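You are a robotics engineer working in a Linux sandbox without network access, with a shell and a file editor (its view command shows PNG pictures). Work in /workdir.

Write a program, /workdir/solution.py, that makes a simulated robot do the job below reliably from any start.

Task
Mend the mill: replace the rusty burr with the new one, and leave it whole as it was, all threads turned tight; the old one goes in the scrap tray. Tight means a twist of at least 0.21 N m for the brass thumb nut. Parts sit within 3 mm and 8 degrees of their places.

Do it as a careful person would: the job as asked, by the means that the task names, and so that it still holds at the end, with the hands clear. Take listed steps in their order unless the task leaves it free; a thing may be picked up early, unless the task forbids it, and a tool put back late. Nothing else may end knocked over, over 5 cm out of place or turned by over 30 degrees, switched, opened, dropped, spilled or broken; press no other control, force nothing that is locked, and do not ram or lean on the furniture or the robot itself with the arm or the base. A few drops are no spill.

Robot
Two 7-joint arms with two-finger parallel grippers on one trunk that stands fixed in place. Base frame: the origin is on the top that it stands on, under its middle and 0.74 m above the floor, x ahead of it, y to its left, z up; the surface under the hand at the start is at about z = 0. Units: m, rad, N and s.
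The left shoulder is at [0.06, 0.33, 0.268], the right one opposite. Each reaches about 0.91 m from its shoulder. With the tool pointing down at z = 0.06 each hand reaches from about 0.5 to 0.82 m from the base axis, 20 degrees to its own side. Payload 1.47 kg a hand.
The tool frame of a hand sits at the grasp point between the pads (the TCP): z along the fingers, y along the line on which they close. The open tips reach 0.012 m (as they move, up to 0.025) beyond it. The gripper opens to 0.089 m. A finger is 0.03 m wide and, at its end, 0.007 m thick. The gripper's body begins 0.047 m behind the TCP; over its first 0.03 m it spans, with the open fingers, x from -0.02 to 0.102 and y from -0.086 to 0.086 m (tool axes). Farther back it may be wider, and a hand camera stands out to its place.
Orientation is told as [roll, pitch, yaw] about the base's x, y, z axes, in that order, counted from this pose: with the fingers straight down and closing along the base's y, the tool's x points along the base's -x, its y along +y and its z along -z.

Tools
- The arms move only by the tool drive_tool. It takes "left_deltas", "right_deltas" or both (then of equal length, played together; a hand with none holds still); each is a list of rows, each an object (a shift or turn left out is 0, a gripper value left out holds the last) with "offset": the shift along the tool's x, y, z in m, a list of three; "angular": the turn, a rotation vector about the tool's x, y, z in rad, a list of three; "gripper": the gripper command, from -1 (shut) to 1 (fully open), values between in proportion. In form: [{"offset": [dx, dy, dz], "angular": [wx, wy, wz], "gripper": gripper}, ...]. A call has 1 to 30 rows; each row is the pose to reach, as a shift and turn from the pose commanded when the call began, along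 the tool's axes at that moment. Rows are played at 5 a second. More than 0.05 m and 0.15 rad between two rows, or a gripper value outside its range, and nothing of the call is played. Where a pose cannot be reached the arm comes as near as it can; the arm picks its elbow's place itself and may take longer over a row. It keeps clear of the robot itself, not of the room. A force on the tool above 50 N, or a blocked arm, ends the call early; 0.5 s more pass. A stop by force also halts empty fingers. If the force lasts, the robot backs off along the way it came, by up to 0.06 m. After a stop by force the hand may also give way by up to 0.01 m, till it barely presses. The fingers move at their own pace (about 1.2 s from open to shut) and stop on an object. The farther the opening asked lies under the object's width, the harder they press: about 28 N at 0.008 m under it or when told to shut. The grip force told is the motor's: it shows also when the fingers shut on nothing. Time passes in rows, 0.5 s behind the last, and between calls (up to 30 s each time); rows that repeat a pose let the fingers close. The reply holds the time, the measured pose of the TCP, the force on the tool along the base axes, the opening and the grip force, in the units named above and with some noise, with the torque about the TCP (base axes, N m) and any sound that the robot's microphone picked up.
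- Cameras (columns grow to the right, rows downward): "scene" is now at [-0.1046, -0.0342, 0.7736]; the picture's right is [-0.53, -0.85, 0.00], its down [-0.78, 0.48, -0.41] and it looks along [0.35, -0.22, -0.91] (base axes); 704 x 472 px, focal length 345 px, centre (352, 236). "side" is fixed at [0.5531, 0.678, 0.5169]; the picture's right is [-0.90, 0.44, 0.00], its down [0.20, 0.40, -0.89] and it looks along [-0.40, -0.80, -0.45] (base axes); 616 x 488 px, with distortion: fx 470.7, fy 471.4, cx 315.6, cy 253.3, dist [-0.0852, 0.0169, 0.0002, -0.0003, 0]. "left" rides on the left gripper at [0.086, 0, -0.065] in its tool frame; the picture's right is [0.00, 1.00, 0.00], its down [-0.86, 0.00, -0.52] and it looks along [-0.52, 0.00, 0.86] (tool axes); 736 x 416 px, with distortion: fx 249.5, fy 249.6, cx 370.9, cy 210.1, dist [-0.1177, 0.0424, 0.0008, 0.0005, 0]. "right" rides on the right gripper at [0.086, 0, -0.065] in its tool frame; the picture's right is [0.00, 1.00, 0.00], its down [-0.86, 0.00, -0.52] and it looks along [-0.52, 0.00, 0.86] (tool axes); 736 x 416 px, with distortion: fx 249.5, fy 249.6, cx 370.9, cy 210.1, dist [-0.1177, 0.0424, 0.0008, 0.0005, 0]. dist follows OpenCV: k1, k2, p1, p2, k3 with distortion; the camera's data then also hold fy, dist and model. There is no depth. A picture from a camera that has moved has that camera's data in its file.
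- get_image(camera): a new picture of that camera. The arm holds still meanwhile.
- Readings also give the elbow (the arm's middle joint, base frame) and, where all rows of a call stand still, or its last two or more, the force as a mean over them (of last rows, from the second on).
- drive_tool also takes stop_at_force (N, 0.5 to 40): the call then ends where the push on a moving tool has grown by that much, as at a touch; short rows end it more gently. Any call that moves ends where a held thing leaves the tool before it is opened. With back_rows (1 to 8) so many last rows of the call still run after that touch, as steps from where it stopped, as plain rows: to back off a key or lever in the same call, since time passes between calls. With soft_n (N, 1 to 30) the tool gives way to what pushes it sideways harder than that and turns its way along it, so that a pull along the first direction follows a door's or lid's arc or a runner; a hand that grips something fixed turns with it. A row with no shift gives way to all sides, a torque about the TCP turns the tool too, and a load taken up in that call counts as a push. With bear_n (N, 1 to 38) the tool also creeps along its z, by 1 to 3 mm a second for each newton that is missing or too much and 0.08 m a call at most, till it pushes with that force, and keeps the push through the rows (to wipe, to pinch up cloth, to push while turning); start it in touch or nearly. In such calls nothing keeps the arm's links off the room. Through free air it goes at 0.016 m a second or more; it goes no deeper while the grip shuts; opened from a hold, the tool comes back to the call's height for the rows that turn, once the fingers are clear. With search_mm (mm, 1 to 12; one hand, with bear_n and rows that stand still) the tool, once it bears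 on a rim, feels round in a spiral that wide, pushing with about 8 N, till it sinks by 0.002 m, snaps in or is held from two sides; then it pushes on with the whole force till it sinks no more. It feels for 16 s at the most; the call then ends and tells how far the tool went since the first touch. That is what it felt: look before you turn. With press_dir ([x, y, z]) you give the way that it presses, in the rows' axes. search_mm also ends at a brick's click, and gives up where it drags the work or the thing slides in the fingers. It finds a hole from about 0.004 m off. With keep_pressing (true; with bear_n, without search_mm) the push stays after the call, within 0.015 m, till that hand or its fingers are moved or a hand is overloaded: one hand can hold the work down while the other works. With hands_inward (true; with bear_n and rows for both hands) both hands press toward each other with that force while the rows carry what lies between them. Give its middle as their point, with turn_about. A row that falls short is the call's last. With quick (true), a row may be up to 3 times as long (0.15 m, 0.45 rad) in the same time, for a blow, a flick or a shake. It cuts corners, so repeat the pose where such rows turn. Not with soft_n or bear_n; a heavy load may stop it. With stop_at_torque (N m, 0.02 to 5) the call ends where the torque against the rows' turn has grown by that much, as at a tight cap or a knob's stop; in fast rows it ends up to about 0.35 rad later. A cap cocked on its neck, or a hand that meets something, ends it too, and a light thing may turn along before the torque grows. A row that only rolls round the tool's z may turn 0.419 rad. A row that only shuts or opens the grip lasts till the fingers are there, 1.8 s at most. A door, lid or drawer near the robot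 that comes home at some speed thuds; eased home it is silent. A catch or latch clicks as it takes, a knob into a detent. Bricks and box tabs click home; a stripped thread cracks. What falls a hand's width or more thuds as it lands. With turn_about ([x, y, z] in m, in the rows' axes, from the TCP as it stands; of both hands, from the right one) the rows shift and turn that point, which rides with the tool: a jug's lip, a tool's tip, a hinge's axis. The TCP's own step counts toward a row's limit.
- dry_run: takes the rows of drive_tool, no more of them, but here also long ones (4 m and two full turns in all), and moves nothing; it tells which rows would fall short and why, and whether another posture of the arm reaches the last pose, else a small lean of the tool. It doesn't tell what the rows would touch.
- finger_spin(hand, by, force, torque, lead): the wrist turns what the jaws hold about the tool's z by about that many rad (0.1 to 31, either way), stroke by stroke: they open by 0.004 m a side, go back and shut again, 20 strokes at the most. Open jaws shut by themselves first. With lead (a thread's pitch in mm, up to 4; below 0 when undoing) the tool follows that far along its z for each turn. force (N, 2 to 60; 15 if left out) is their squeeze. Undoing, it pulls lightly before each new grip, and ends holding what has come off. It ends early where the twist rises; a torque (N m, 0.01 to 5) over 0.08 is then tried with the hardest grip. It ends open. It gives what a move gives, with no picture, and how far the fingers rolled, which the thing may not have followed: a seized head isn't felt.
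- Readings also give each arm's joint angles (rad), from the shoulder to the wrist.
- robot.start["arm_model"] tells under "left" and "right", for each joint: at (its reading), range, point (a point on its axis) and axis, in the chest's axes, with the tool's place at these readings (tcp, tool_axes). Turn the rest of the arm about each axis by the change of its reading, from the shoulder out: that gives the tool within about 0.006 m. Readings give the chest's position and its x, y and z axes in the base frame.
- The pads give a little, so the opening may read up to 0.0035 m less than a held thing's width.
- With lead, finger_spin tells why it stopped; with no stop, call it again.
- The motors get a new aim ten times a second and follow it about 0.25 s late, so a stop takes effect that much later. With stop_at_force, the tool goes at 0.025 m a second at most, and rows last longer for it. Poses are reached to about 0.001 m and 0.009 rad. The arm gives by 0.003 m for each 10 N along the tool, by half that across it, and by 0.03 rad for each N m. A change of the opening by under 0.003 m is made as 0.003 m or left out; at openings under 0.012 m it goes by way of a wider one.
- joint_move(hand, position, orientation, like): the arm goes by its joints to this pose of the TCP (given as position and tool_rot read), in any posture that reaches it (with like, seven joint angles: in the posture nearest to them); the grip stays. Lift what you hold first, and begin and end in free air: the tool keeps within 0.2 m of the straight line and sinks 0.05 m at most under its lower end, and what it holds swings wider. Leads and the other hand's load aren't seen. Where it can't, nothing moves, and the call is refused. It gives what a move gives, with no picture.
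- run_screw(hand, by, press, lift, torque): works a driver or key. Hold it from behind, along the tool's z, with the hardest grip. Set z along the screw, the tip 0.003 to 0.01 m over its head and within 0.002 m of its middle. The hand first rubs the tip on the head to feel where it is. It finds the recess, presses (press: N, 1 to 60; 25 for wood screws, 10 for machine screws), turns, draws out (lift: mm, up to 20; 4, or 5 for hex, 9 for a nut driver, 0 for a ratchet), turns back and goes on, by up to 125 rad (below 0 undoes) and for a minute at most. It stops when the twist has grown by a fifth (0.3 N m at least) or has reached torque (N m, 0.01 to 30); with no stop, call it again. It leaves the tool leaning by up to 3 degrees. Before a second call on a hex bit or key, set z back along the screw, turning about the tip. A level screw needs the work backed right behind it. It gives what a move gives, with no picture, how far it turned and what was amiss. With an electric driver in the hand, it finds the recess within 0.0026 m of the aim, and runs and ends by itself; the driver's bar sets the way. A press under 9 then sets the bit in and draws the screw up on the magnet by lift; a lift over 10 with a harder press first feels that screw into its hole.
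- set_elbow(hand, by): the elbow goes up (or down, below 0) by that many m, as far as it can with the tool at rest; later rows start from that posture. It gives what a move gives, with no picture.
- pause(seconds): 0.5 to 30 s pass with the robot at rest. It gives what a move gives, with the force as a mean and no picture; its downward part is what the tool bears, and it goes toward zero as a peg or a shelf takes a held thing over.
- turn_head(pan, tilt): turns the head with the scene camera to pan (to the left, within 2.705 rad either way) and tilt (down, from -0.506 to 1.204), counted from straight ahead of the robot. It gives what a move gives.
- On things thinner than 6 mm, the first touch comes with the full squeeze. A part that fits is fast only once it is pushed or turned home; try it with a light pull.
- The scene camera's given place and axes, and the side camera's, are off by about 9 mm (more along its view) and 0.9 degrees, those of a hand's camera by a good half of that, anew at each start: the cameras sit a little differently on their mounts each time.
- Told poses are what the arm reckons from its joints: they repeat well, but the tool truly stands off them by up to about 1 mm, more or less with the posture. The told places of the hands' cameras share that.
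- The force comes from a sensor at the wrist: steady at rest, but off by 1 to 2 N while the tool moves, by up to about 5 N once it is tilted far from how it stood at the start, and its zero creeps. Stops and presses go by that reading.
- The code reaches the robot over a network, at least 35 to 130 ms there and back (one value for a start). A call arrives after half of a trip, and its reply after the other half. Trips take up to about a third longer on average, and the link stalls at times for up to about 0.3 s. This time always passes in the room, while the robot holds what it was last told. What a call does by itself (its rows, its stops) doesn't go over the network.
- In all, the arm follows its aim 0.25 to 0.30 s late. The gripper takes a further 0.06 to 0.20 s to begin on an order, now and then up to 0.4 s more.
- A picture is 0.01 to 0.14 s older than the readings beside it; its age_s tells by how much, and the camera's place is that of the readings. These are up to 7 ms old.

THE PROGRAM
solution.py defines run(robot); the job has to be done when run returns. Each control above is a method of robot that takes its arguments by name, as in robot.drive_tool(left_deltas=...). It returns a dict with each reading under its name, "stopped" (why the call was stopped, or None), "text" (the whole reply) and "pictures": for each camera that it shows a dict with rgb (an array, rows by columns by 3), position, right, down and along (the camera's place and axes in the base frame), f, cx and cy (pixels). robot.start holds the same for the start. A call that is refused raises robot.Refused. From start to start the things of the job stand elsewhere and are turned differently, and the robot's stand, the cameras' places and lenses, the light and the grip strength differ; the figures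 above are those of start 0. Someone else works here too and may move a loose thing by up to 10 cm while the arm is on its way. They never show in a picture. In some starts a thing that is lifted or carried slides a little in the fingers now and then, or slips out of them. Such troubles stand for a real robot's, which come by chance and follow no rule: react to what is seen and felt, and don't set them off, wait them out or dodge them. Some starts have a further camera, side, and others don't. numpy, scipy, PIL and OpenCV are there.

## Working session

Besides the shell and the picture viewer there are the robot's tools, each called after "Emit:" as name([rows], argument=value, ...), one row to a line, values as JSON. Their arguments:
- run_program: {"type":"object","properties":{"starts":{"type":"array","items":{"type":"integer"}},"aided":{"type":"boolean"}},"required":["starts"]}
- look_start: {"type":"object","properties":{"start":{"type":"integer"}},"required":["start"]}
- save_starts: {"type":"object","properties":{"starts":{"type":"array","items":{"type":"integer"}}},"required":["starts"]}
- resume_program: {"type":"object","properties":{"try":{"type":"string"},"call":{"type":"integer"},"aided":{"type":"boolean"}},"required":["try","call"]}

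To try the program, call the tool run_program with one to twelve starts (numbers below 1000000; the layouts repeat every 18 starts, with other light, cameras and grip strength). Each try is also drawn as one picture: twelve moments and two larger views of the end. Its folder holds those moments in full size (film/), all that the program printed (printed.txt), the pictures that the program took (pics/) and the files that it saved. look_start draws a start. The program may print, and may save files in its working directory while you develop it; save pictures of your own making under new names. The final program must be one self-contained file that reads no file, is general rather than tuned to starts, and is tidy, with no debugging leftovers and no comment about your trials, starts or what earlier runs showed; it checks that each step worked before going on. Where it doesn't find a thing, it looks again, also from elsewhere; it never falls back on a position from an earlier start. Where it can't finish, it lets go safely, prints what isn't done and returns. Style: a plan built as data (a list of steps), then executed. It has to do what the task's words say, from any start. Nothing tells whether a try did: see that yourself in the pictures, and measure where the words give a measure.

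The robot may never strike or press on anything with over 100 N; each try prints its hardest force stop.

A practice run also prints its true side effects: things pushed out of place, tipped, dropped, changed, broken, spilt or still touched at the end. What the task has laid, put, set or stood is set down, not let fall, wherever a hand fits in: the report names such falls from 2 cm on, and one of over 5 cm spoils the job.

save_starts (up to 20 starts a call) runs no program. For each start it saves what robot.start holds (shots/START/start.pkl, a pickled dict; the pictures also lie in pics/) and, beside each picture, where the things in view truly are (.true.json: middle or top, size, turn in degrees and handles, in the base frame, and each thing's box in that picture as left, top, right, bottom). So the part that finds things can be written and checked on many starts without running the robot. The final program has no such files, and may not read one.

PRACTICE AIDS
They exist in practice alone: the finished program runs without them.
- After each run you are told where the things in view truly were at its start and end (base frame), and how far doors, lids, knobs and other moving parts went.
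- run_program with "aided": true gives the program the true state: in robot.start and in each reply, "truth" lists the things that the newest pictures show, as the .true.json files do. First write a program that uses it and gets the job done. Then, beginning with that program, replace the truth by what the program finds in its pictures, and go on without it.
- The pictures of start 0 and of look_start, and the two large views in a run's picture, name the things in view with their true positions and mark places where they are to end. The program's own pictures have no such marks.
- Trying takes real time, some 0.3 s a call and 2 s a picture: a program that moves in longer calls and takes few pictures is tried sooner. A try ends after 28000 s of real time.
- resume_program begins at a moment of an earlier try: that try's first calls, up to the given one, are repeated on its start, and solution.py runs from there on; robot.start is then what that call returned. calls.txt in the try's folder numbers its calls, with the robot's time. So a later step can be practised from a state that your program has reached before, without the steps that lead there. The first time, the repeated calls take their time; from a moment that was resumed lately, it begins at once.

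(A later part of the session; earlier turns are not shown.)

View /workdir/v/m.png

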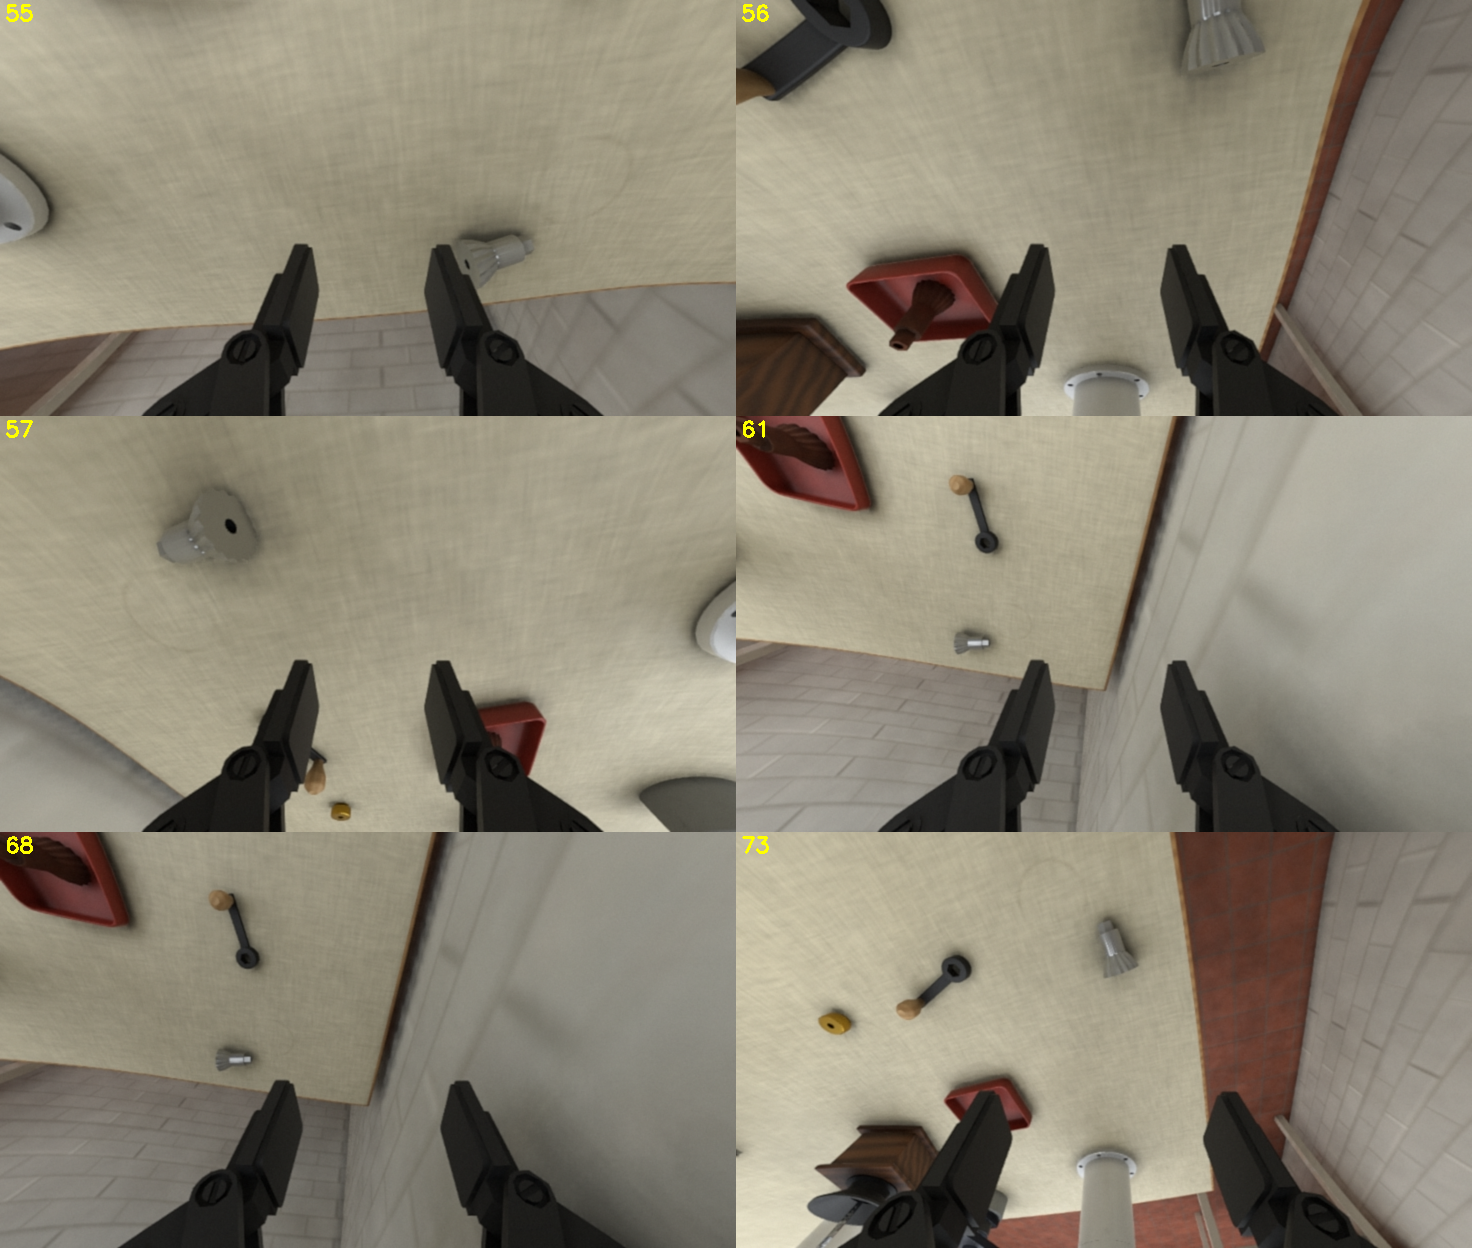

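```bash
cd /workdir; grep -v "pic \|travel" runs/013_start3/log.txt | cut -c1-160 | awk '{t=$1; gsub(/[\[\]]/,"",t); if (t+0>=170) print}' | grep -v "touch/[0-9]* p.*q3=[-0-9.]* $\|set_jaws\|line/" | head -150
```

```text
[172]   #95 roll/14 p(187.5,16.3,188.0) tw-2.71 ln(-0.00,0.00) F(-0.2,0.2,0.3) Tz0.01 w40.3 q3=0.9 
[178]   #98 roll/14 p(187.7,15.9,188.6) tw2.70 ln(-0.00,-0.00) F(0.0,0.1,-0.8) Tz0.01 w29.7 q3=0.1 
[181]   #100 touch/5 p(187.4,16.1,213.7) tw2.69 ln(-0.00,-0.00) F(-0.4,-0.1,-0.3) Tz0.0 w0.0 q3=0.1 S 5: the held thing left the tool; the commanded pose is now
[181] !! setback: the part slipped in the fingers
[195]     recognise thumb nut (196,38,116) y-2 t8 err(0.0,-0.6,1.1,0.0,3.1) credit 0.57 4.3s
[209]     track thumb nut (196,38,116) y-2 t8 err(0.0,-0.2,1.1,0.0,3.1) credit 0.61 0.1s
[213]     track thumb nut (196,39,116) y-9 t8 err(0.1,-0.3,1.1,0.0,3.1) credit 0.49 0.1s
[216]     track thumb nut (196,39,116) y-11 t8 err(0.2,0.1,1.1,0.0,3.1) credit 0.39 0.1s
[221]     track thumb nut (197,43,156) y-11 t13 err(0.4,1.7,2.1,0.0,2.9) credit 0.50 0.1s
[226] !! setback: the part slipped in the fingers
[239]     recognise thumb nut (610,-80,16) y66 t88 err(-0.0,0.2,1.1,0.0,-2.0) credit 0.52 4.0s
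[239] == lay_aside crank
[251]     track crank (188,16,133) y-91 t4 err(-1.7,13.6,-53.0,-4.5,-12.7) credit 0.09 0.2s
[251] !! setback: the crank is not where it was
[262]     recognise crank (530,396,-6) y-61 t120 err(375.5,404.9,-220.7,26.2,102.8) credit 0.37 6.2s
[281]     recognise crank (547,370,-52) y-123 t97 err(361.0,370.2,-235.2,-35.5,79.7) credit 0.15 10.0s
[281]     recognise crank (188,10,201) y-87 t17 err(-0.0,1.4,0.1,0.1,-0.2) credit 0.64 11.3s
[307]     track crank (188,10,201) y-87 t17 err(0.4,1.7,0.1,0.0,0.0) credit 0.70 0.2s
[311]     track crank (188,10,200) y-87 t17 err(0.1,1.2,-0.3,0.1,-0.3) credit 0.66 0.2s
[314]     track crank (187,10,200) y-87 t17 err(0.1,1.3,-0.3,0.1,-0.3) credit 0.43 0.2s
[320]     track crank (185,-16,316) y-87 t19 err(0.5,-0.3,-2.4,0.1,2.5) credit 0.49 0.2s
[320]   #175 dry right hand would fall short: row 11, 12, 13, 14, 15 (row 11: joint 2, 7 at its end (1 is at the shoulder); short by 0.006 m and 0.646 rad; anot
[329]   #179 touch/16 p(445.1,-310.7,26.6) tw1.38 ln(-0.02,-0.01) F(-0.1,0.5,0.4) Tz0.01 w33.3 q3=1.2 S 13: the force on the tool changed by as much as was aske
[333]   #181 release/6 p(444.4,-308.9,146.8) tw1.37 ln(-0.02,-0.01) F(0.2,0.3,0.2) Tz0.01 w50.8 q3=1.9 
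[333]     track crank (445,-312,0) y-98 t0 err(-0.3,0.8,-0.0,-0.1,0.0) credit 0.77 0.2s
[333] == scrap rusty burr
[339]     track rusty burr (188,15,95) y-83 t3 err(-0.2,-0.2,0.5,-0.6,2.6) credit 0.42 0.1s
[344]     track rusty burr (188,17,96) y-66 t1 err(0.4,1.5,1.4,15.5,0.8) credit 0.35 0.1s
[347]     track rusty burr (189,18,95) y-81 t1 err(0.7,2.0,0.6,1.4,1.0) credit 0.35 0.2s
[357]     track scrap tray (335,-177,0) y34 t0 err(-1.3,-1.1,-0.5,0.2,0.0) credit 0.48 0.1s
[357]     track rusty burr (334,-178,123) y-127 t0 err(-0.5,-0.7,-0.8,2.4,0.1) credit 0.49 0.1s
[363]   #202 touch/15 p(337.0,-176.3,61.1) tw0.00 ln(-0.00,0.00) F(-0.3,-0.1,-1.6) Tz0.01 w22.0 q3=2.1 S 13: the force on the tool changed by as much as was ask
[366]   #204 release/6 p(337.0,-175.3,180.7) tw-0.00 ln(-0.00,0.00) F(-0.3,0.5,0.1) Tz0.01 w39.9 q3=2.4 
[366]     track rusty burr (335,-177,4) y-129 t0 err(-0.7,0.1,-0.5,-1.2,0.0) credit 0.55 0.1s
[366] == seat_burr new burr
[371]     track new burr (309,-8,1) y-3 t0 err(0.4,-0.3,0.3,-0.4,0.5) credit 0.72 0.2s
[375]     track new burr (309,-8,1) y-3 t0 err(0.8,-0.4,0.3,0.0,0.5) credit 0.63 0.1s
[378]     track new burr (310,-9,1) y-3 t0 err(1.4,-0.5,0.3,0.1,0.5) credit 0.46 0.2s
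[388]     track new burr (188,14,175) y89 t1 err(0.2,-0.8,-0.3,0.1,1.0) credit 0.57 0.2s
[388]     track mill (188,16,0) y-92 t0 err(0.7,-0.3,0.0,0.5,0.0) credit 0.76 0.1s
[396]   #222 touch/30 p(187.4,16.9,151.0) tw0.33 ln(0.00,-0.01) F(0.0,0.2,-1.8) Tz0.01 w22.4 q3=2.5 S 30: the force on the tool changed by as much as was asked;
[400]   #224 release/8 p(187.2,15.9,271.0) tw0.34 ln(0.00,-0.01) F(0.1,0.3,0.4) Tz0.01 w39.9 q3=2.5 
[401]     track new burr (188,11,96) y79 t7 err(0.7,-1.3,0.9,-1.6,7.2) credit 0.47 0.2s
[401] == seat_crank
[408]     track crank (445,-311,0) y-98 t0 err(-0.2,1.0,-0.0,0.0,0.0) credit 0.78 0.1s
[412]     track crank (445,-311,0) y-98 t0 err(-0.3,1.0,-0.0,-0.1,0.0) credit 0.65 0.2s
[415]     track crank (445,-311,0) y-98 t0 err(-0.1,0.9,-0.0,-0.2,0.0) credit 0.45 0.2s
[426]     track crank (188,14,176) y-101 t0 err(0.6,-0.4,-1.3,0.3,0.5) credit 0.53 0.2s
[426]     track mill (188,15,0) y-92 t0 err(1.1,-0.7,0.0,0.5,0.0) credit 0.71 0.1s
[432]   #245 touch/15 p(187.6,16.0,166.4) tw0.15 ln(-0.01,0.01) F(-0.4,0.0,0.5) Tz0.02 w33.3 q3=2.5 S 15: the force on the tool changed by as much as was asked;
[434]   #246 seat_crank/6 p(187.1,15.6,166.4) tw0.31 ln(-0.00,0.00) F(-0.1,0.2,0.4) Tz0.01 w33.3 q3=2.5 
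[438]   #248 release/8 p(186.4,15.6,286.8) tw0.32 ln(-0.01,0.00) F(-0.2,0.2,0.4) Tz0.02 w50.8 q3=2.6 
[438]     track crank (187,15,139) y-92 t0 err(-0.3,0.4,-0.9,-0.1,0.2) credit 0.70 0.1s
[438] == screw_on
[443]     track thumb nut (610,-79,16) y65 t88 err(-0.1,1.0,1.1,0.0,-2.0) credit 0.63 0.1s
[447]     track thumb nut (611,-80,16) y64 t88 err(0.9,-0.3,1.1,0.0,-2.0) credit 0.65 0.1s
[450]     track thumb nut (612,-81,16) y64 t88 err(1.6,-0.5,1.1,0.0,-2.0) credit 0.63 0.1s
[455]     track thumb nut (608,-80,54) y66 t89 err(-2.0,0.2,-2.1,0.0,-1.5) credit 0.83 0.1s
[466]   #267 touch/15 p(512.0,-57.5,23.9) tw-1.51 ln(-1.18,-0.04) F(0.7,0.7,4.3) Tz-0.1 w30.1 q3=2.1 S 12: the force on the tool changed by as much as was asked
[469]   #269 release/6 p(470.8,4.1,93.9) tw-1.65 ln(-1.17,0.12) F(0.8,0.5,3.9) Tz-0.09 w47.9 q3=2.1 
[469]     track thumb nut (516,-66,-0) y-38 t0 err(0.0,0.3,-0.5,0.0,0.0) credit 0.82 0.1s
[479]   #273 straighten/0 p(470.6,3.8,330.4) tw0.00 ln(0.00,-0.00) F(-0.2,0.3,0.3) Tz0.01 w47.9 q3=0.0 
[482]     track thumb nut (516,-66,-0) y-39 t0 err(-0.1,0.3,-0.5,0.0,0.0) credit 0.72 0.1s
[486]     track thumb nut (516,-66,-0) y-37 t0 err(0.3,0.1,-0.5,0.0,0.0) credit 0.72 0.1s
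[489]     track thumb nut (517,-66,-0) y-37 t0 err(0.6,-0.0,-0.5,0.0,0.0) credit 0.68 0.1s
[504]     track thumb nut (187,14,179) y151 t5 err(-0.4,-0.5,1.2,0.0,4.6) credit 0.77 0.1s
[504]     track mill (188,16,0) y-92 t0 err(1.0,0.4,-0.0,0.4,0.0) credit 0.67 0.1s
[507]   #291 touch/6 p(188.2,16.3,192.6) tw2.68 ln(-0.03,-0.07) F(-0.2,-0.4,0.6) Tz0.02 w29.7 q3=0.2 S 6: the force on the tool changed by as much as was asked;
[508]   #292 screw_on/5 p(188.2,16.5,192.6) tw2.68 ln(-0.03,-0.08) F(-0.1,-0.3,2.9) Tz0.02 w29.7 q3=0.2 
[513]   #293 screw_on/20 p(187.5,16.3,192.4) tw-0.02 ln(-0.01,0.08) F(-1.6,0.0,3.4) Tz0.03 w29.7 q3=0.6 
[518]   #294 screw_on/20 p(188.8,16.1,192.5) tw-2.72 ln(0.04,-0.07) F(0.3,-0.2,3.4) Tz0.02 w29.7 q3=0.9 
[519] !! setback: the thread does not take the thumb nut
[534]     track thumb nut (188,17,177) y152 t0 err(-0.0,0.0,1.6,0.0,-3.9) credit 0.78 0.1s
[534]     track mill (188,16,0) y-92 t0 err(1.0,0.4,-0.0,0.4,0.0) credit 0.67 0.1s
[537]   #304 touch/6 p(187.8,16.8,192.3) tw2.70 ln(-0.02,-0.07) F(-0.3,-0.1,1.3) Tz0.01 w29.7 q3=0.0 S 6: the force on the tool changed by as much as was asked;
[539]   #305 screw_on/5 p(187.8,16.8,192.3) tw2.70 ln(-0.03,-0.07) F(0.2,0.3,1.3) Tz0.01 w29.7 q3=0.0 
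[543]   #306 screw_on/20 p(188.7,15.7,191.8) tw-0.01 ln(-0.01,0.06) F(-0.4,3.0,0.4) Tz0.01 w29.0 q3=0.4 
[548]   #307 screw_on/20 p(187.4,13.8,187.7) tw-2.70 ln(0.03,-0.06) F(1.4,-4.4,0.9) Tz0.04 w29.0 q3=0.7 
[549]   #308 touch/3 p(187.4,13.8,187.7) tw-2.71 ln(0.03,-0.06) F(-0.7,-3.0,2.2) Tz0.03 w29.0 q3=0.7 S 3: the force on the tool changed by as much as was asked;
[555]   #311 roll/14 p(187.9,15.9,187.8) tw2.71 ln(0.04,-0.06) F(0.1,0.3,0.0) Tz0.0 w40.3 q3=-0.1 
[562]   #314 roll/14 p(187.2,16.3,186.7) tw-2.70 ln(-0.00,0.00) F(-1.9,-1.9,0.5) Tz0.05 w29.7 q3=0.7 
[567]   #316 roll/14 p(187.3,16.7,187.9) tw2.71 ln(-0.00,-0.01) F(-0.1,-0.1,0.2) Tz0.01 w39.5 q3=-0.1 
[574]   #319 roll/14 p(187.5,15.7,186.7) tw-2.69 ln(0.00,0.00) F(-2.6,2.3,-0.1) Tz0.04 w30.1 q3=0.6 
[579]   #321 roll/14 p(188.1,15.0,186.2) tw2.70 ln(0.00,-0.00) F(-0.2,0.3,0.3) Tz0.03 w39.9 q3=-0.1 
[586]   #324 roll/14 p(187.3,16.6,184.9) tw-2.71 ln(0.00,0.01) F(-3.0,0.2,0.7) Tz0.04 w29.0 q3=0.6 
[591]   #326 roll/14 p(188.3,16.7,184.6) tw2.71 ln(-0.00,-0.00) F(-0.3,0.6,0.0) Tz0.01 w40.3 q3=-0.1 
[598]   #329 roll/14 p(187.3,15.9,184.6) tw-2.71 ln(0.00,0.00) F(-2.5,-2.0,1.3) Tz0.04 w29.0 q3=0.6 
[603]   #331 roll/14 p(188.4,15.9,184.5) tw2.71 ln(0.00,0.01) F(-0.1,0.4,-0.2) Tz0.01 w39.5 q3=-0.1 
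[613]   #334 roll/30 p(186.7,15.3,183.5) tw-0.81 ln(0.00,0.01) F(-1.1,-3.6,0.6) Tz0.04 w30.1 q3=0.4 
[618]   #335 roll/16 p(187.3,16.3,182.7) tw-2.69 ln(0.00,0.00) F(-3.1,-1.7,0.1) Tz0.05 w30.1 q3=0.6 
[623]   #337 roll/14 p(187.6,16.7,183.2) tw2.71 ln(0.00,0.00) F(-0.6,0.3,0.5) Tz0.03 w39.9 q3=-0.1 
[633]   #340 roll/30 p(186.6,15.1,182.3) tw-0.81 ln(-0.00,0.00) F(-1.9,-5.0,1.1) Tz0.05 w29.7 q3=0.4 
[638]   #341 roll/16 p(187.3,16.1,181.4) tw-2.69 ln(0.00,-0.00) F(0.6,1.7,0.3) Tz-0.02 w29.7 q3=0.6 
[643]   #343 roll/14 p(187.0,16.1,181.7) tw2.70 ln(0.00,-0.00) F(-0.3,0.2,0.5) Tz0.02 w39.5 q3=-0.1 
[655]   #346 roll/30 p(186.0,14.7,182.6) tw-0.82 ln(0.01,0.00) F(-6.3,-5.1,4.0) Tz0.04 w28.7 q3=0.4 
[656]   #347 roll/16 p(185.8,15.2,182.5) tw-1.16 ln(0.01,0.00) F(-0.8,-0.3,1.4) Tz-0.14 w28.7 q3=0.4 S 4: the torque grew by the amount asked; the commanded pos
[658]     track thumb nut (188,16,154) y-99 t5 err(0.5,0.8,0.2,0.0,4.5) credit 0.64 0.1s
[658] == tighten
[666]     track thumb nut (188,16,154) y-97 t5 err(0.5,-0.0,0.1,0.0,5.1) credit 0.72 0.1s
[670]     track thumb nut (187,14,153) y-99 t1 err(0.2,-0.5,-0.7,0.0,1.4) credit 0.77 0.1s
[673]     track thumb nut (187,14,153) y-101 t1 err(-0.0,-0.6,-0.5,0.0,0.9) credit 0.74 0.1s
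[678]   #363 roll/3 p(186.8,15.2,179.6) tw1.00 ln(0.00,-0.00) F(-0.2,0.5,0.3) Tz0.01 w40.3 q3=0.1 
[685]   #366 roll/30 p(187.2,15.6,180.1) tw0.79 ln(-0.00,0.00) F(-1.5,-0.1,0.5) Tz-0.14 w28.7 q3=0.2 S 11: the torque grew by the amount asked; the commanded po
[688]   #368 roll/1 p(187.6,15.8,180.1) tw1.00 ln(-0.00,0.00) F(-0.4,0.6,0.2) Tz0.02 w39.9 q3=0.2 
[694]   #371 roll/30 p(187.3,15.6,180.3) tw0.79 ln(-0.00,0.00) F(-1.2,0.5,0.4) Tz-0.1 w28.7 q3=0.2 S 12: the torque grew by the amount asked; the commanded pos
[696]   #373 roll/1 p(187.3,15.5,180.4) tw1.00 ln(-0.00,0.00) F(-0.5,0.6,0.5) Tz0.02 w39.9 q3=0.2 
[702]   #376 roll/30 p(187.7,15.2,180.4) tw0.79 ln(0.00,0.00) F(-1.0,1.5,0.3) Tz-0.04 w28.7 q3=0.2 S 12: the torque grew by the amount asked; the commanded pos
[704]   #378 roll/1 p(187.7,15.1,180.3) tw1.00 ln(0.00,0.00) F(-0.7,0.5,0.1) Tz0.02 w39.9 q3=0.2 
[710]   #381 roll/30 p(187.5,15.5,180.6) tw0.78 ln(0.00,-0.00) F(-1.6,0.0,0.2) Tz-0.09 w28.7 q3=0.2 S 12: the torque grew by the amount asked; the commanded pos
[712]   #383 roll/1 p(187.5,15.5,180.5) tw1.00 ln(0.00,0.00) F(-0.4,0.4,0.6) Tz0.01 w39.9 q3=0.2 
[718]   #386 roll/30 p(187.4,15.6,180.4) tw0.79 ln(-0.00,0.00) F(-1.2,0.0,0.5) Tz-0.04 w28.7 q3=0.2 S 12: the torque grew by the amount asked; the commanded pos
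[720]   #388 roll/1 p(187.3,15.6,180.3) tw1.00 ln(-0.00,0.00) F(-0.1,0.2,0.5) Tz0.02 w39.9 q3=0.2 
[726]   #391 roll/30 p(187.3,15.2,180.4) tw0.78 ln(0.00,0.00) F(-1.5,-0.5,0.0) Tz-0.03 w28.7 q3=0.2 S 13: the torque grew by the amount asked; the commanded pos
[728]   #393 roll/1 p(187.3,15.2,180.3) tw1.01 ln(-0.00,0.00) F(-0.1,0.7,0.4) Tz0.04 w39.9 q3=0.2 
[735]   #396 roll/30 p(187.4,15.5,180.5) tw0.77 ln(-0.00,0.01) F(-1.4,-0.7,0.2) Tz0.04 w28.7 q3=0.2 S 13: the torque grew by the amount asked; the commanded pos
[737]   #398 roll/1 p(187.4,15.4,180.5) tw1.00 ln(-0.00,0.01) F(-0.4,0.2,0.4) Tz0.02 w39.9 q3=0.2 
[744]   #401 roll/30 p(187.6,15.2,180.4) tw0.77 ln(0.00,0.01) F(-1.0,-0.8,0.3) Tz-0.04 w28.7 q3=0.2 S 13: the torque grew by the amount asked; the commanded pos
[744] !! setback: the thumb nut does not get tight
[754]     track thumb nut (187,15,151) y-99 t2 err(-0.5,-0.7,-2.6,0.0,2.0) credit 0.81 0.1s
[758]     track thumb nut (187,14,152) y-98 t2 err(0.2,-1.1,-1.6,0.0,1.8) credit 0.75 0.2s
[761]     track thumb nut (187,14,153) y-96 t1 err(0.5,-0.6,-0.3,0.0,1.0) credit 0.75 0.1s
[766]   #416 roll/3 p(187.4,14.9,180.0) tw1.00 ln(-0.00,-0.00) F(-0.1,0.2,0.3) Tz0.01 w39.9 q3=0.2 
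[773]   #419 roll/30 p(187.4,15.2,180.5) tw0.74 ln(-0.00,0.01) F(-1.7,-0.6,0.1) Tz0.03 w28.7 q3=0.3 S 15: the torque grew by the amount asked; the commanded pos
[775]   #421 roll/1 p(187.2,15.3,180.5) tw1.00 ln(-0.00,0.00) F(-0.5,0.4,0.7) Tz0.01 w39.9 q3=0.2 
[782]   #424 roll/30 p(187.4,15.5,180.5) tw0.75 ln(-0.00,0.01) F(-1.3,0.1,0.7) Tz-0.12 w28.7 q3=0.3 S 14: the torque grew by the amount asked; the commanded pos
[784]   #426 roll/1 p(187.2,15.5,180.4) tw1.00 ln(-0.00,0.01) F(-0.6,0.5,0.7) Tz0.02 w39.9 q3=0.2 
[791]   #429 roll/30 p(187.5,15.4,180.5) tw0.75 ln(0.00,0.01) F(-1.4,0.3,0.5) Tz-0.05 w28.7 q3=0.3 S 14: the torque grew by the amount asked; the commanded pos
[793]   #431 roll/1 p(187.5,15.4,180.4) tw1.00 ln(-0.00,0.00) F(-0.3,0.6,0.8) Tz0.03 w39.9 q3=0.2 
[800]   #434 roll/30 p(187.3,15.7,180.4) tw0.73 ln(-0.00,0.01) F(-1.8,-0.4,0.3) Tz-0.09 w28.7 q3=0.3 S 15: the torque grew by the amount asked; the commanded po
[802]   #436 roll/1 p(187.4,15.9,180.5) tw1.00 ln(-0.00,0.00) F(-0.2,0.3,0.3) Tz0.02 w39.9 q3=0.3 
[809]   #439 roll/30 p(187.3,15.3,180.4) tw0.73 ln(-0.00,0.01) F(-1.5,-0.3,0.3) Tz-0.11 w28.7 q3=0.3 S 14: the torque grew by the amount asked; the commanded po
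[811]   #441 roll/1 p(187.2,15.3,180.4) tw1.00 ln(-0.00,0.01) F(-0.7,0.1,0.1) Tz0.02 w39.9 q3=0.3 
[818]   #444 roll/30 p(187.5,15.5,180.6) tw0.73 ln(0.00,0.00) F(-1.5,-0.7,0.1) Tz-0.02 w28.7 q3=0.3 S 15: the torque grew by the amount asked; the commanded pos
[820]   #446 roll/1 p(187.4,15.5,180.5) tw1.00 ln(0.00,0.00) F(-0.8,0.1,0.4) Tz0.03 w39.9 q3=0.3 
[828]   #449 roll/30 p(187.4,15.7,180.2) tw0.73 ln(-0.00,0.00) F(-1.5,-0.3,0.3) Tz-0.15 w28.7 q3=0.3 S 15: the torque grew by the amount asked; the commanded po
[830]   #451 roll/1 p(187.3,15.7,180.2) tw1.00 ln(-0.00,0.00) F(-0.4,0.2,0.6) Tz0.02 w39.9 q3=0.3 
[837]   #454 roll/30 p(187.7,15.3,180.5) tw0.73 ln(0.00,0.00) F(-1.0,-0.3,0.2) Tz-0.06 w28.7 q3=0.3 S 15: the torque grew by the amount asked; the commanded pos
[837] !! setback: the thumb nut does not get tight
[846]     track thumb nut (187,14,150) y-96 t2 err(-0.1,-0.9,-3.5,0.0,2.3) credit 0.80 0.1s
[851]     track thumb nut (187,14,152) y-92 t1 err(0.3,-0.7,-1.2,0.0,1.2) credit 0.76 0.2s
[853]     track thumb nut (187,15,153) y-89 t1 err(0.3,-0.3,-0.5,0.0,0.6) credit 0.73 0.1s
[858]   #469 roll/3 p(187.0,14.7,179.9) tw1.00 ln(0.00,-0.00) F(-0.7,0.4,0.1) Tz0.01 w39.9 q3=0.3 
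[865]   #472 roll/30 p(187.5,15.8,180.5) tw0.73 ln(0.00,0.00) F(-2.4,-0.2,0.4) Tz-0.15 w28.7 q3=0.3 S 15: the torque grew by the amount asked; the commanded pos
[867]   #474 roll/1 p(187.2,15.8,180.3) tw1.00 ln(-0.00,0.00) F(-0.2,0.0,-0.4) Tz0.04 w39.9 q3=0.3 
[874]   #477 roll/30 p(187.5,15.5,180.4) tw0.72 ln(0.00,0.00) F(-1.3,-0.1,0.4) Tz0.03 w28.7 q3=0.3 S 15: the torque grew by the amount asked; the commanded pos
[876]   #479 roll/1 p(187.5,15.5,180.3) tw1.00 ln(0.00,0.01) F(-0.2,0.5,0.3) Tz0.03 w39.9 q3=0.3 
[883]   #482 roll/30 p(187.5,15.6,180.5) tw0.72 ln(0.00,0.00) F(-2.2,0.0,0.0) Tz-0.19 w28.7 q3=0.3 S 16: the torque grew by the amount asked; the commanded pos
[885]   #484 roll/1 p(187.5,15.5,180.5) tw1.00 ln(-0.00,0.00) F(-0.2,0.6,0.4) Tz0.01 w39.9 q3=0.3 
[892]   #487 roll/30 p(187.4,15.6,180.4) tw0.71 ln(0.00,0.01) F(-1.0,1.1,0.4) Tz-0.03 w28.7 q3=0.3 S 16: the torque grew by the amount asked; the commanded pos
[894]   #489 roll/1 p(187.5,15.6,180.5) tw1.01 ln(-0.00,0.01) F(-0.1,0.4,0.6) Tz0.02 w39.9 q3=0.3 
```

```bash
cd /workdir; sed -n '/== screw_on/,$p' runs/013_start9/log.txt | grep -v "pic " | cut -c1-150 | tail -100
```

```text
[430]   #249 screw_on/20 p(218.3,-235.6,191.2) tw-2.69 ln(0.03,-0.09) F(-0.3,-0.5,1.2) Tz0.0 w29.6 q3=0.5 
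[431]   #250 touch/3 p(218.1,-235.4,195.7) tw-2.69 ln(0.03,-0.09) F(0.2,0.2,-0.4) Tz0.01 w29.6 q3=0.5 
[431] !! setback: the thread does not take the thumb nut
[432]   #251 set_jaws/1 p(218.1,-235.5,195.6) tw-2.69 ln(0.03,-0.09) F(0.1,0.3,-0.4) Tz0.01 w29.6 q3=0.5 
[435]   #252 touch/9 p(218.5,-235.6,235.4) tw-2.69 ln(0.03,-0.09) F(-0.4,0.4,-0.7) Tz-0.02 w29.6 q3=0.5 
[436]   #253 line/1 p(218.2,-235.6,239.3) tw-2.69 ln(0.03,-0.09) F(0.2,-0.1,-0.8) Tz0.0 w29.6 q3=0.4 
[441]   #254 travel/23 p(218.5,-235.5,239.3) tw0.19 ln(-0.01,-0.08) F(-0.1,0.1,-0.6) Tz0.0 w29.6 q3=-0.0 
[446]   #255 travel/20 p(218.6,-235.9,239.2) tw2.70 ln(-0.04,-0.08) F(0.5,0.0,-0.4) Tz0.0 w29.6 q3=-0.5 
[446]   #256 line/1 p(218.1,-235.3,200.3) tw2.70 ln(-0.05,-0.08) F(-0.2,0.4,-0.7) Tz-0.01 w29.6 q3=-0.5 
[446]     track thumb nut (217,-235,176) y71 t0 err(-1.5,0.6,1.4,0.0,-4.8) credit 0.80 0.1s
[446]     track mill (218,-236,0) y-60 t0 err(-0.7,0.0,-0.0,-0.3,0.0) credit 0.72 0.1s
[448]   #258 line/1 p(219.0,-237.0,201.8) tw2.71 ln(-0.04,-0.09) F(-0.1,0.3,-0.7) Tz0.0 w29.6 q3=-0.5 
[450]   #259 touch/6 p(219.5,-236.4,191.3) tw2.71 ln(-0.04,-0.09) F(-0.3,0.1,0.6) Tz-0.01 w29.6 q3=-0.5 S 6: the force on the tool changed by as much 
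[451]   #260 screw_on/5 p(219.5,-236.4,191.3) tw2.71 ln(-0.04,-0.09) F(-0.1,0.4,0.7) Tz0.0 w29.6 q3=-0.5 
[456]   #261 screw_on/20 p(217.0,-236.2,191.0) tw-0.00 ln(0.00,0.09) F(-1.0,0.3,3.3) Tz0.01 w29.6 q3=-0.1 
[461]   #262 screw_on/20 p(219.5,-235.5,191.3) tw-2.69 ln(0.03,-0.09) F(0.4,-0.4,0.6) Tz0.01 w29.6 q3=0.5 
[462]   #263 touch/3 p(218.6,-235.4,195.8) tw-2.69 ln(0.03,-0.09) F(0.3,0.5,-0.7) Tz-0.01 w29.6 q3=0.5 
[462] !! setback: the thread does not take the thumb nut
[463]   #264 set_jaws/1 p(218.7,-235.5,195.7) tw-2.69 ln(0.03,-0.09) F(0.2,0.7,-0.7) Tz-0.01 w29.6 q3=0.5 
[465]   #265 touch/9 p(219.1,-235.2,235.7) tw-2.69 ln(0.03,-0.09) F(0.2,0.1,-0.5) Tz-0.01 w29.6 q3=0.4 
[466]   #266 line/1 p(219.1,-235.5,239.8) tw-2.69 ln(0.03,-0.09) F(-0.1,0.4,-0.7) Tz0.0 w29.6 q3=0.4 
[471]   #267 travel/23 p(218.9,-235.7,239.4) tw0.20 ln(-0.02,-0.09) F(0.0,-0.1,-0.5) Tz0.0 w29.6 q3=-0.1 
[476]   #268 travel/20 p(219.0,-236.0,239.7) tw2.70 ln(-0.04,-0.09) F(-0.1,0.1,-0.7) Tz0.0 w29.6 q3=-0.5 
[477]   #269 line/1 p(218.9,-234.9,201.2) tw2.70 ln(-0.04,-0.08) F(-0.2,0.1,-0.7) Tz0.0 w29.6 q3=-0.6 
[477]     track thumb nut (219,-235,177) y70 t1 err(-1.4,0.1,1.2,0.0,-4.5) credit 0.81 0.1s
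[477]     track mill (218,-236,0) y-60 t0 err(-0.9,-0.0,-0.0,-0.3,0.0) credit 0.67 0.1s
[478]   #271 line/1 p(217.6,-235.8,201.2) tw2.71 ln(-0.04,-0.09) F(-0.1,0.4,-0.4) Tz0.0 w29.6 q3=-0.6 
[480]   #272 touch/6 p(217.4,-235.8,190.6) tw2.71 ln(-0.04,-0.09) F(-0.5,-0.6,0.5) Tz0.0 w29.6 q3=-0.6 S 6: the force on the tool changed by as much a
[482]   #273 screw_on/5 p(217.4,-235.9,190.6) tw2.71 ln(-0.04,-0.09) F(-0.1,-0.2,0.7) Tz0.0 w29.6 q3=-0.6 
[486]   #274 screw_on/20 p(219.1,-235.9,187.1) tw0.02 ln(0.00,0.09) F(-4.2,1.5,1.8) Tz0.03 w29.6 q3=-0.2 
[491]   #275 screw_on/20 p(218.0,-237.3,186.5) tw-2.68 ln(0.04,-0.08) F(-0.5,-0.7,3.4) Tz0.03 w29.6 q3=0.4 
[492]   #276 touch/3 p(218.0,-237.3,186.5) tw-2.68 ln(0.04,-0.08) F(0.4,0.4,0.5) Tz-0.04 w29.6 q3=0.4 S 2: the force on the tool changed by as much as
[493]   #277 line/1 p(218.0,-237.3,186.5) tw-2.68 ln(0.04,-0.09) F(0.5,0.1,0.3) Tz-0.03 w29.6 q3=0.4 
[494]   #278 set_jaws/1 p(216.9,-236.7,186.4) tw-2.69 ln(0.04,-0.09) F(0.1,0.2,-0.1) Tz-0.01 w39.7 q3=0.4 
[497]   #279 roll/14 p(218.1,-236.3,186.4) tw2.71 ln(0.04,-0.09) F(0.4,0.5,-0.3) Tz0.01 w39.9 q3=-0.7 
[498]   #280 line/1 p(218.1,-236.6,189.1) tw2.71 ln(-0.00,0.00) F(0.0,0.1,0.3) Tz0.0 w39.7 q3=-0.7 
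[500]   #281 set_jaws/1 p(218.0,-236.2,189.1) tw2.70 ln(-0.00,0.00) F(-0.2,-0.4,0.3) Tz0.0 w29.2 q3=-0.7 
[503]   #282 roll/14 p(218.4,-236.5,187.9) tw-2.70 ln(-0.00,0.00) F(3.9,-3.2,1.4) Tz0.03 w29.2 q3=0.4 
[505]   #283 set_jaws/1 p(218.4,-236.5,187.8) tw-2.70 ln(-0.00,0.00) F(-0.2,-0.1,-0.2) Tz0.0 w39.7 q3=0.4 
[508]   #284 roll/14 p(218.0,-236.6,187.4) tw2.71 ln(0.00,0.00) F(0.1,0.0,0.3) Tz0.0 w39.7 q3=-0.7 
[509]   #285 line/1 p(217.6,-236.4,187.9) tw2.71 ln(0.00,-0.00) F(0.3,-0.1,0.3) Tz0.0 w39.7 q3=-0.7 
[511]   #286 set_jaws/1 p(217.9,-236.2,187.8) tw2.71 ln(0.00,-0.00) F(-0.1,-3.0,0.7) Tz-0.01 w29.6 q3=-0.7 
[516]   #287 roll/14 p(218.1,-236.8,186.4) tw-2.69 ln(-0.00,-0.01) F(3.5,-2.8,0.9) Tz0.04 w29.6 q3=0.4 
[517]   #288 set_jaws/1 p(218.1,-236.8,186.3) tw-2.69 ln(-0.00,-0.00) F(-0.1,-0.2,0.3) Tz0.0 w39.9 q3=0.4 
[520]   #289 roll/14 p(217.3,-235.9,186.3) tw2.71 ln(-0.00,-0.00) F(-0.3,0.3,-0.2) Tz0.0 w39.9 q3=-0.7 
[521]   #290 line/1 p(217.3,-235.9,186.7) tw2.71 ln(-0.00,-0.00) F(0.0,0.2,0.1) Tz-0.01 w39.9 q3=-0.7 
[523]   #291 set_jaws/1 p(217.2,-236.2,186.7) tw2.71 ln(-0.00,-0.00) F(0.0,-1.2,0.2) Tz0.0 w30.0 q3=-0.7 
[528]   #292 roll/14 p(217.9,-236.8,185.4) tw-2.69 ln(-0.00,-0.00) F(1.8,-5.1,1.6) Tz0.04 w30.0 q3=0.4 
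[529]   #293 set_jaws/1 p(217.9,-236.8,185.4) tw-2.69 ln(-0.00,-0.00) F(-0.2,-0.1,0.3) Tz0.01 w39.9 q3=0.4 
[533]   #294 roll/14 p(217.1,-235.9,186.1) tw2.71 ln(-0.00,-0.00) F(-0.3,-0.1,0.0) Tz0.0 w39.9 q3=-0.7 
[534]   #295 line/1 p(218.1,-236.4,185.8) tw2.71 ln(0.00,0.00) F(0.0,-0.1,0.5) Tz0.01 w39.9 q3=-0.7 
[535]   #296 set_jaws/1 p(218.4,-236.1,185.8) tw2.71 ln(-0.00,0.00) F(0.1,0.1,0.6) Tz0.01 w29.2 q3=-0.7 
[539]   #297 roll/14 p(218.6,-236.3,184.9) tw-2.70 ln(0.00,0.00) F(0.5,-0.8,0.0) Tz0.03 w29.2 q3=0.4 
[540]   #298 set_jaws/1 p(218.6,-236.3,184.9) tw-2.69 ln(0.00,0.00) F(-0.2,0.1,-0.1) Tz0.0 w39.7 q3=0.4 
[544]   #299 roll/14 p(217.8,-235.8,184.7) tw2.69 ln(0.01,-0.00) F(-0.7,0.0,0.0) Tz0.01 w39.7 q3=-0.7 
[544]   #300 line/1 p(219.1,-235.8,184.2) tw2.69 ln(-0.00,-0.00) F(-0.4,0.0,-0.1) Tz0.0 w39.7 q3=-0.7 
[546]   #301 set_jaws/1 p(219.1,-235.7,184.2) tw2.69 ln(-0.00,-0.00) F(-0.3,1.0,0.2) Tz0.0 w29.6 q3=-0.7 
[554]   #302 roll/30 p(218.0,-236.1,183.4) tw-0.83 ln(-0.00,0.00) F(-4.2,1.1,1.9) Tz0.04 w29.2 q3=0.0 
[558]   #303 roll/16 p(218.6,-236.1,183.1) tw-2.71 ln(-0.00,0.00) F(1.1,0.1,0.2) Tz-0.03 w29.2 q3=0.4 
[560]   #304 set_jaws/1 p(218.6,-236.1,183.0) tw-2.71 ln(-0.00,0.00) F(-0.4,0.2,0.4) Tz0.0 w39.7 q3=0.4 
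[563]   #305 roll/14 p(218.6,-236.3,182.8) tw2.70 ln(-0.00,-0.00) F(-0.5,-0.7,0.3) Tz0.0 w39.7 q3=-0.7 
[564]   #306 line/1 p(219.0,-236.1,184.1) tw2.70 ln(-0.01,0.00) F(-0.2,-0.1,0.1) Tz0.01 w39.7 q3=-0.7 
[565]   #307 set_jaws/1 p(219.0,-235.8,184.1) tw2.70 ln(-0.00,0.00) F(-0.2,2.0,0.3) Tz0.01 w30.0 q3=-0.7 
[573]   #308 roll/30 p(217.6,-235.8,182.9) tw-0.83 ln(-0.00,0.00) F(-4.4,1.1,1.4) Tz0.04 w29.6 q3=0.0 
[577]   #309 roll/16 p(218.8,-236.0,182.5) tw-2.69 ln(-0.00,0.00) F(0.6,0.5,0.4) Tz-0.01 w29.6 q3=0.4 
[578]   #310 set_jaws/1 p(218.8,-236.0,182.5) tw-2.69 ln(-0.00,0.00) F(0.3,0.4,0.1) Tz0.01 w39.9 q3=0.4 
[582]   #311 roll/14 p(219.1,-236.2,182.6) tw2.70 ln(-0.00,0.00) F(-0.3,0.0,0.3) Tz0.0 w39.9 q3=-0.7 
[583]   #312 line/1 p(218.0,-235.7,182.6) tw2.69 ln(-0.00,0.00) F(-0.3,0.3,0.2) Tz0.0 w39.9 q3=-0.7 
[584]   #313 set_jaws/1 p(218.1,-235.9,182.6) tw2.70 ln(-0.00,0.00) F(-0.2,-1.1,0.3) Tz0.03 w30.0 q3=-0.7 
[591]   #314 roll/30 p(218.1,-236.0,182.1) tw0.87 ln(-0.00,0.00) F(0.5,-0.1,0.5) Tz-0.11 w30.0 q3=-0.4 S 17: the torque grew by the amount asked; the 
[592]   #315 set_jaws/1 p(218.1,-236.0,181.9) tw0.87 ln(-0.00,0.00) F(0.1,-0.2,0.7) Tz0.0 w50.0 q3=-0.4 
[593]   #316 line/1 p(218.2,-236.4,210.0) tw0.88 ln(-0.00,-0.00) F(0.0,0.0,0.5) Tz0.0 w50.0 q3=-0.3 
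[593]     track thumb nut (218,-237,154) y-59 t1 err(-0.8,-0.4,-0.5,0.0,1.4) credit 0.78 0.1s
[593] == tighten
[596]   #319 set_jaws/1 p(218.2,-236.5,209.7) tw0.88 ln(-0.00,0.00) F(-0.2,-0.1,0.9) Tz0.0 w47.3 q3=-0.3 
[597]   #320 line/1 p(218.5,-235.9,240.5) tw0.87 ln(-0.00,-0.00) F(0.2,0.0,0.3) Tz0.0 w47.3 q3=-0.3 
[599]   #321 travel/7 p(218.2,-236.5,300.8) tw0.01 ln(-0.00,-0.00) F(0.0,0.0,0.1) Tz0.0 w47.3 q3=-0.1 
[599]     track thumb nut (217,-237,151) y-61 t1 err(-1.9,-0.8,-3.3,0.0,1.1) credit 0.78 0.1s
[603]   #323 touch/17 p(217.8,-236.8,217.4) tw0.02 ln(-0.00,-0.00) F(0.1,-0.1,0.1) Tz0.01 w47.3 q3=-0.1 
[603]     track thumb nut (217,-237,151) y-60 t3 err(-2.3,-1.3,-3.3,0.0,2.8) credit 0.71 0.1s
[606]   #325 touch/8 p(217.3,-237.1,177.7) tw0.02 ln(-0.00,-0.00) F(0.1,0.0,0.3) Tz0.01 w47.3 q3=-0.2 
[606]     track thumb nut (219,-236,154) y-65 t4 err(-0.6,-0.1,-0.4,0.0,3.8) credit 0.76 0.1s
[607]   #327 touch/1 p(218.5,-236.2,180.6) tw0.02 ln(-0.00,-0.00) F(0.3,0.1,0.3) Tz0.01 w47.3 q3=-0.2 
[608]   #328 set_jaws/1 p(218.4,-236.1,180.6) tw0.01 ln(-0.00,-0.00) F(0.0,0.7,0.4) Tz0.0 w29.2 q3=-0.2 
[610]   #329 set_jaws/1 p(218.4,-236.1,180.6) tw0.01 ln(-0.00,-0.00) F(0.3,-0.2,0.3) Tz0.01 w40.3 q3=-0.2 
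[611]   #330 roll/3 p(218.2,-236.4,179.8) tw1.00 ln(0.01,-0.00) F(0.0,0.1,-0.1) Tz0.0 w40.3 q3=-0.4 
[612]   #331 line/1 p(218.2,-236.3,181.2) tw1.01 ln(0.00,-0.00) F(0.0,0.0,0.0) Tz0.01 w40.3 q3=-0.4 
[613]   #332 set_jaws/1 p(218.2,-236.3,181.1) tw1.01 ln(0.00,-0.00) F(0.5,0.1,0.0) Tz0.02 w29.2 q3=-0.4 
[619]   #333 roll/30 p(218.2,-236.3,181.1) tw0.77 ln(0.00,-0.00) F(-0.1,0.1,0.4) Tz-0.04 w29.2 q3=-0.3 S 13: the torque grew by the amount asked; the 
[621]   #334 set_jaws/1 p(218.2,-236.3,181.1) tw0.77 ln(0.00,-0.00) F(-0.1,-0.2,0.2) Tz0.01 w39.7 q3=-0.3 
[621]   #335 roll/1 p(218.0,-236.3,180.8) tw1.00 ln(0.00,0.00) F(0.0,-0.1,0.4) Tz0.0 w39.7 q3=-0.4 
[622]   #336 line/1 p(218.1,-236.2,180.9) tw1.01 ln(-0.00,-0.01) F(-0.1,0.0,0.3) Tz0.01 w39.7 q3=-0.4 
[624]   #337 set_jaws/1 p(218.3,-236.3,180.8) tw1.01 ln(0.00,0.00) F(0.8,-0.2,0.4) Tz0.0 w29.6 q3=-0.4 
[626]   #338 roll/30 p(218.3,-235.8,180.0) tw0.85 ln(0.00,0.00) F(-0.3,-0.5,0.0) Tz-0.23 w28.8 q3=-0.3 S 9: the torque grew by the amount asked; the c
[628]   #339 set_jaws/1 p(218.3,-235.8,180.0) tw0.86 ln(0.00,-0.00) F(0.0,0.0,0.2) Tz0.0 w50.0 q3=-0.4 
[629]   #340 line/2 p(217.8,-236.1,220.7) tw0.86 ln(0.00,-0.00) F(0.0,0.2,-0.3) Tz0.0 w50.4 q3=-0.3 
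[629] == withdraw
[630]   #341 line/1 p(217.6,-236.1,240.2) tw0.86 ln(0.00,-0.00) F(0.0,0.1,0.3) Tz0.0 w50.4 q3=-0.3 
[632]   #342 travel/7 p(217.5,-236.0,380.0) tw0.00 ln(0.00,-0.00) F(0.1,0.3,-0.1) Tz0.0 w50.4 q3=-0.1 
[632] !! The mill is mended.
```

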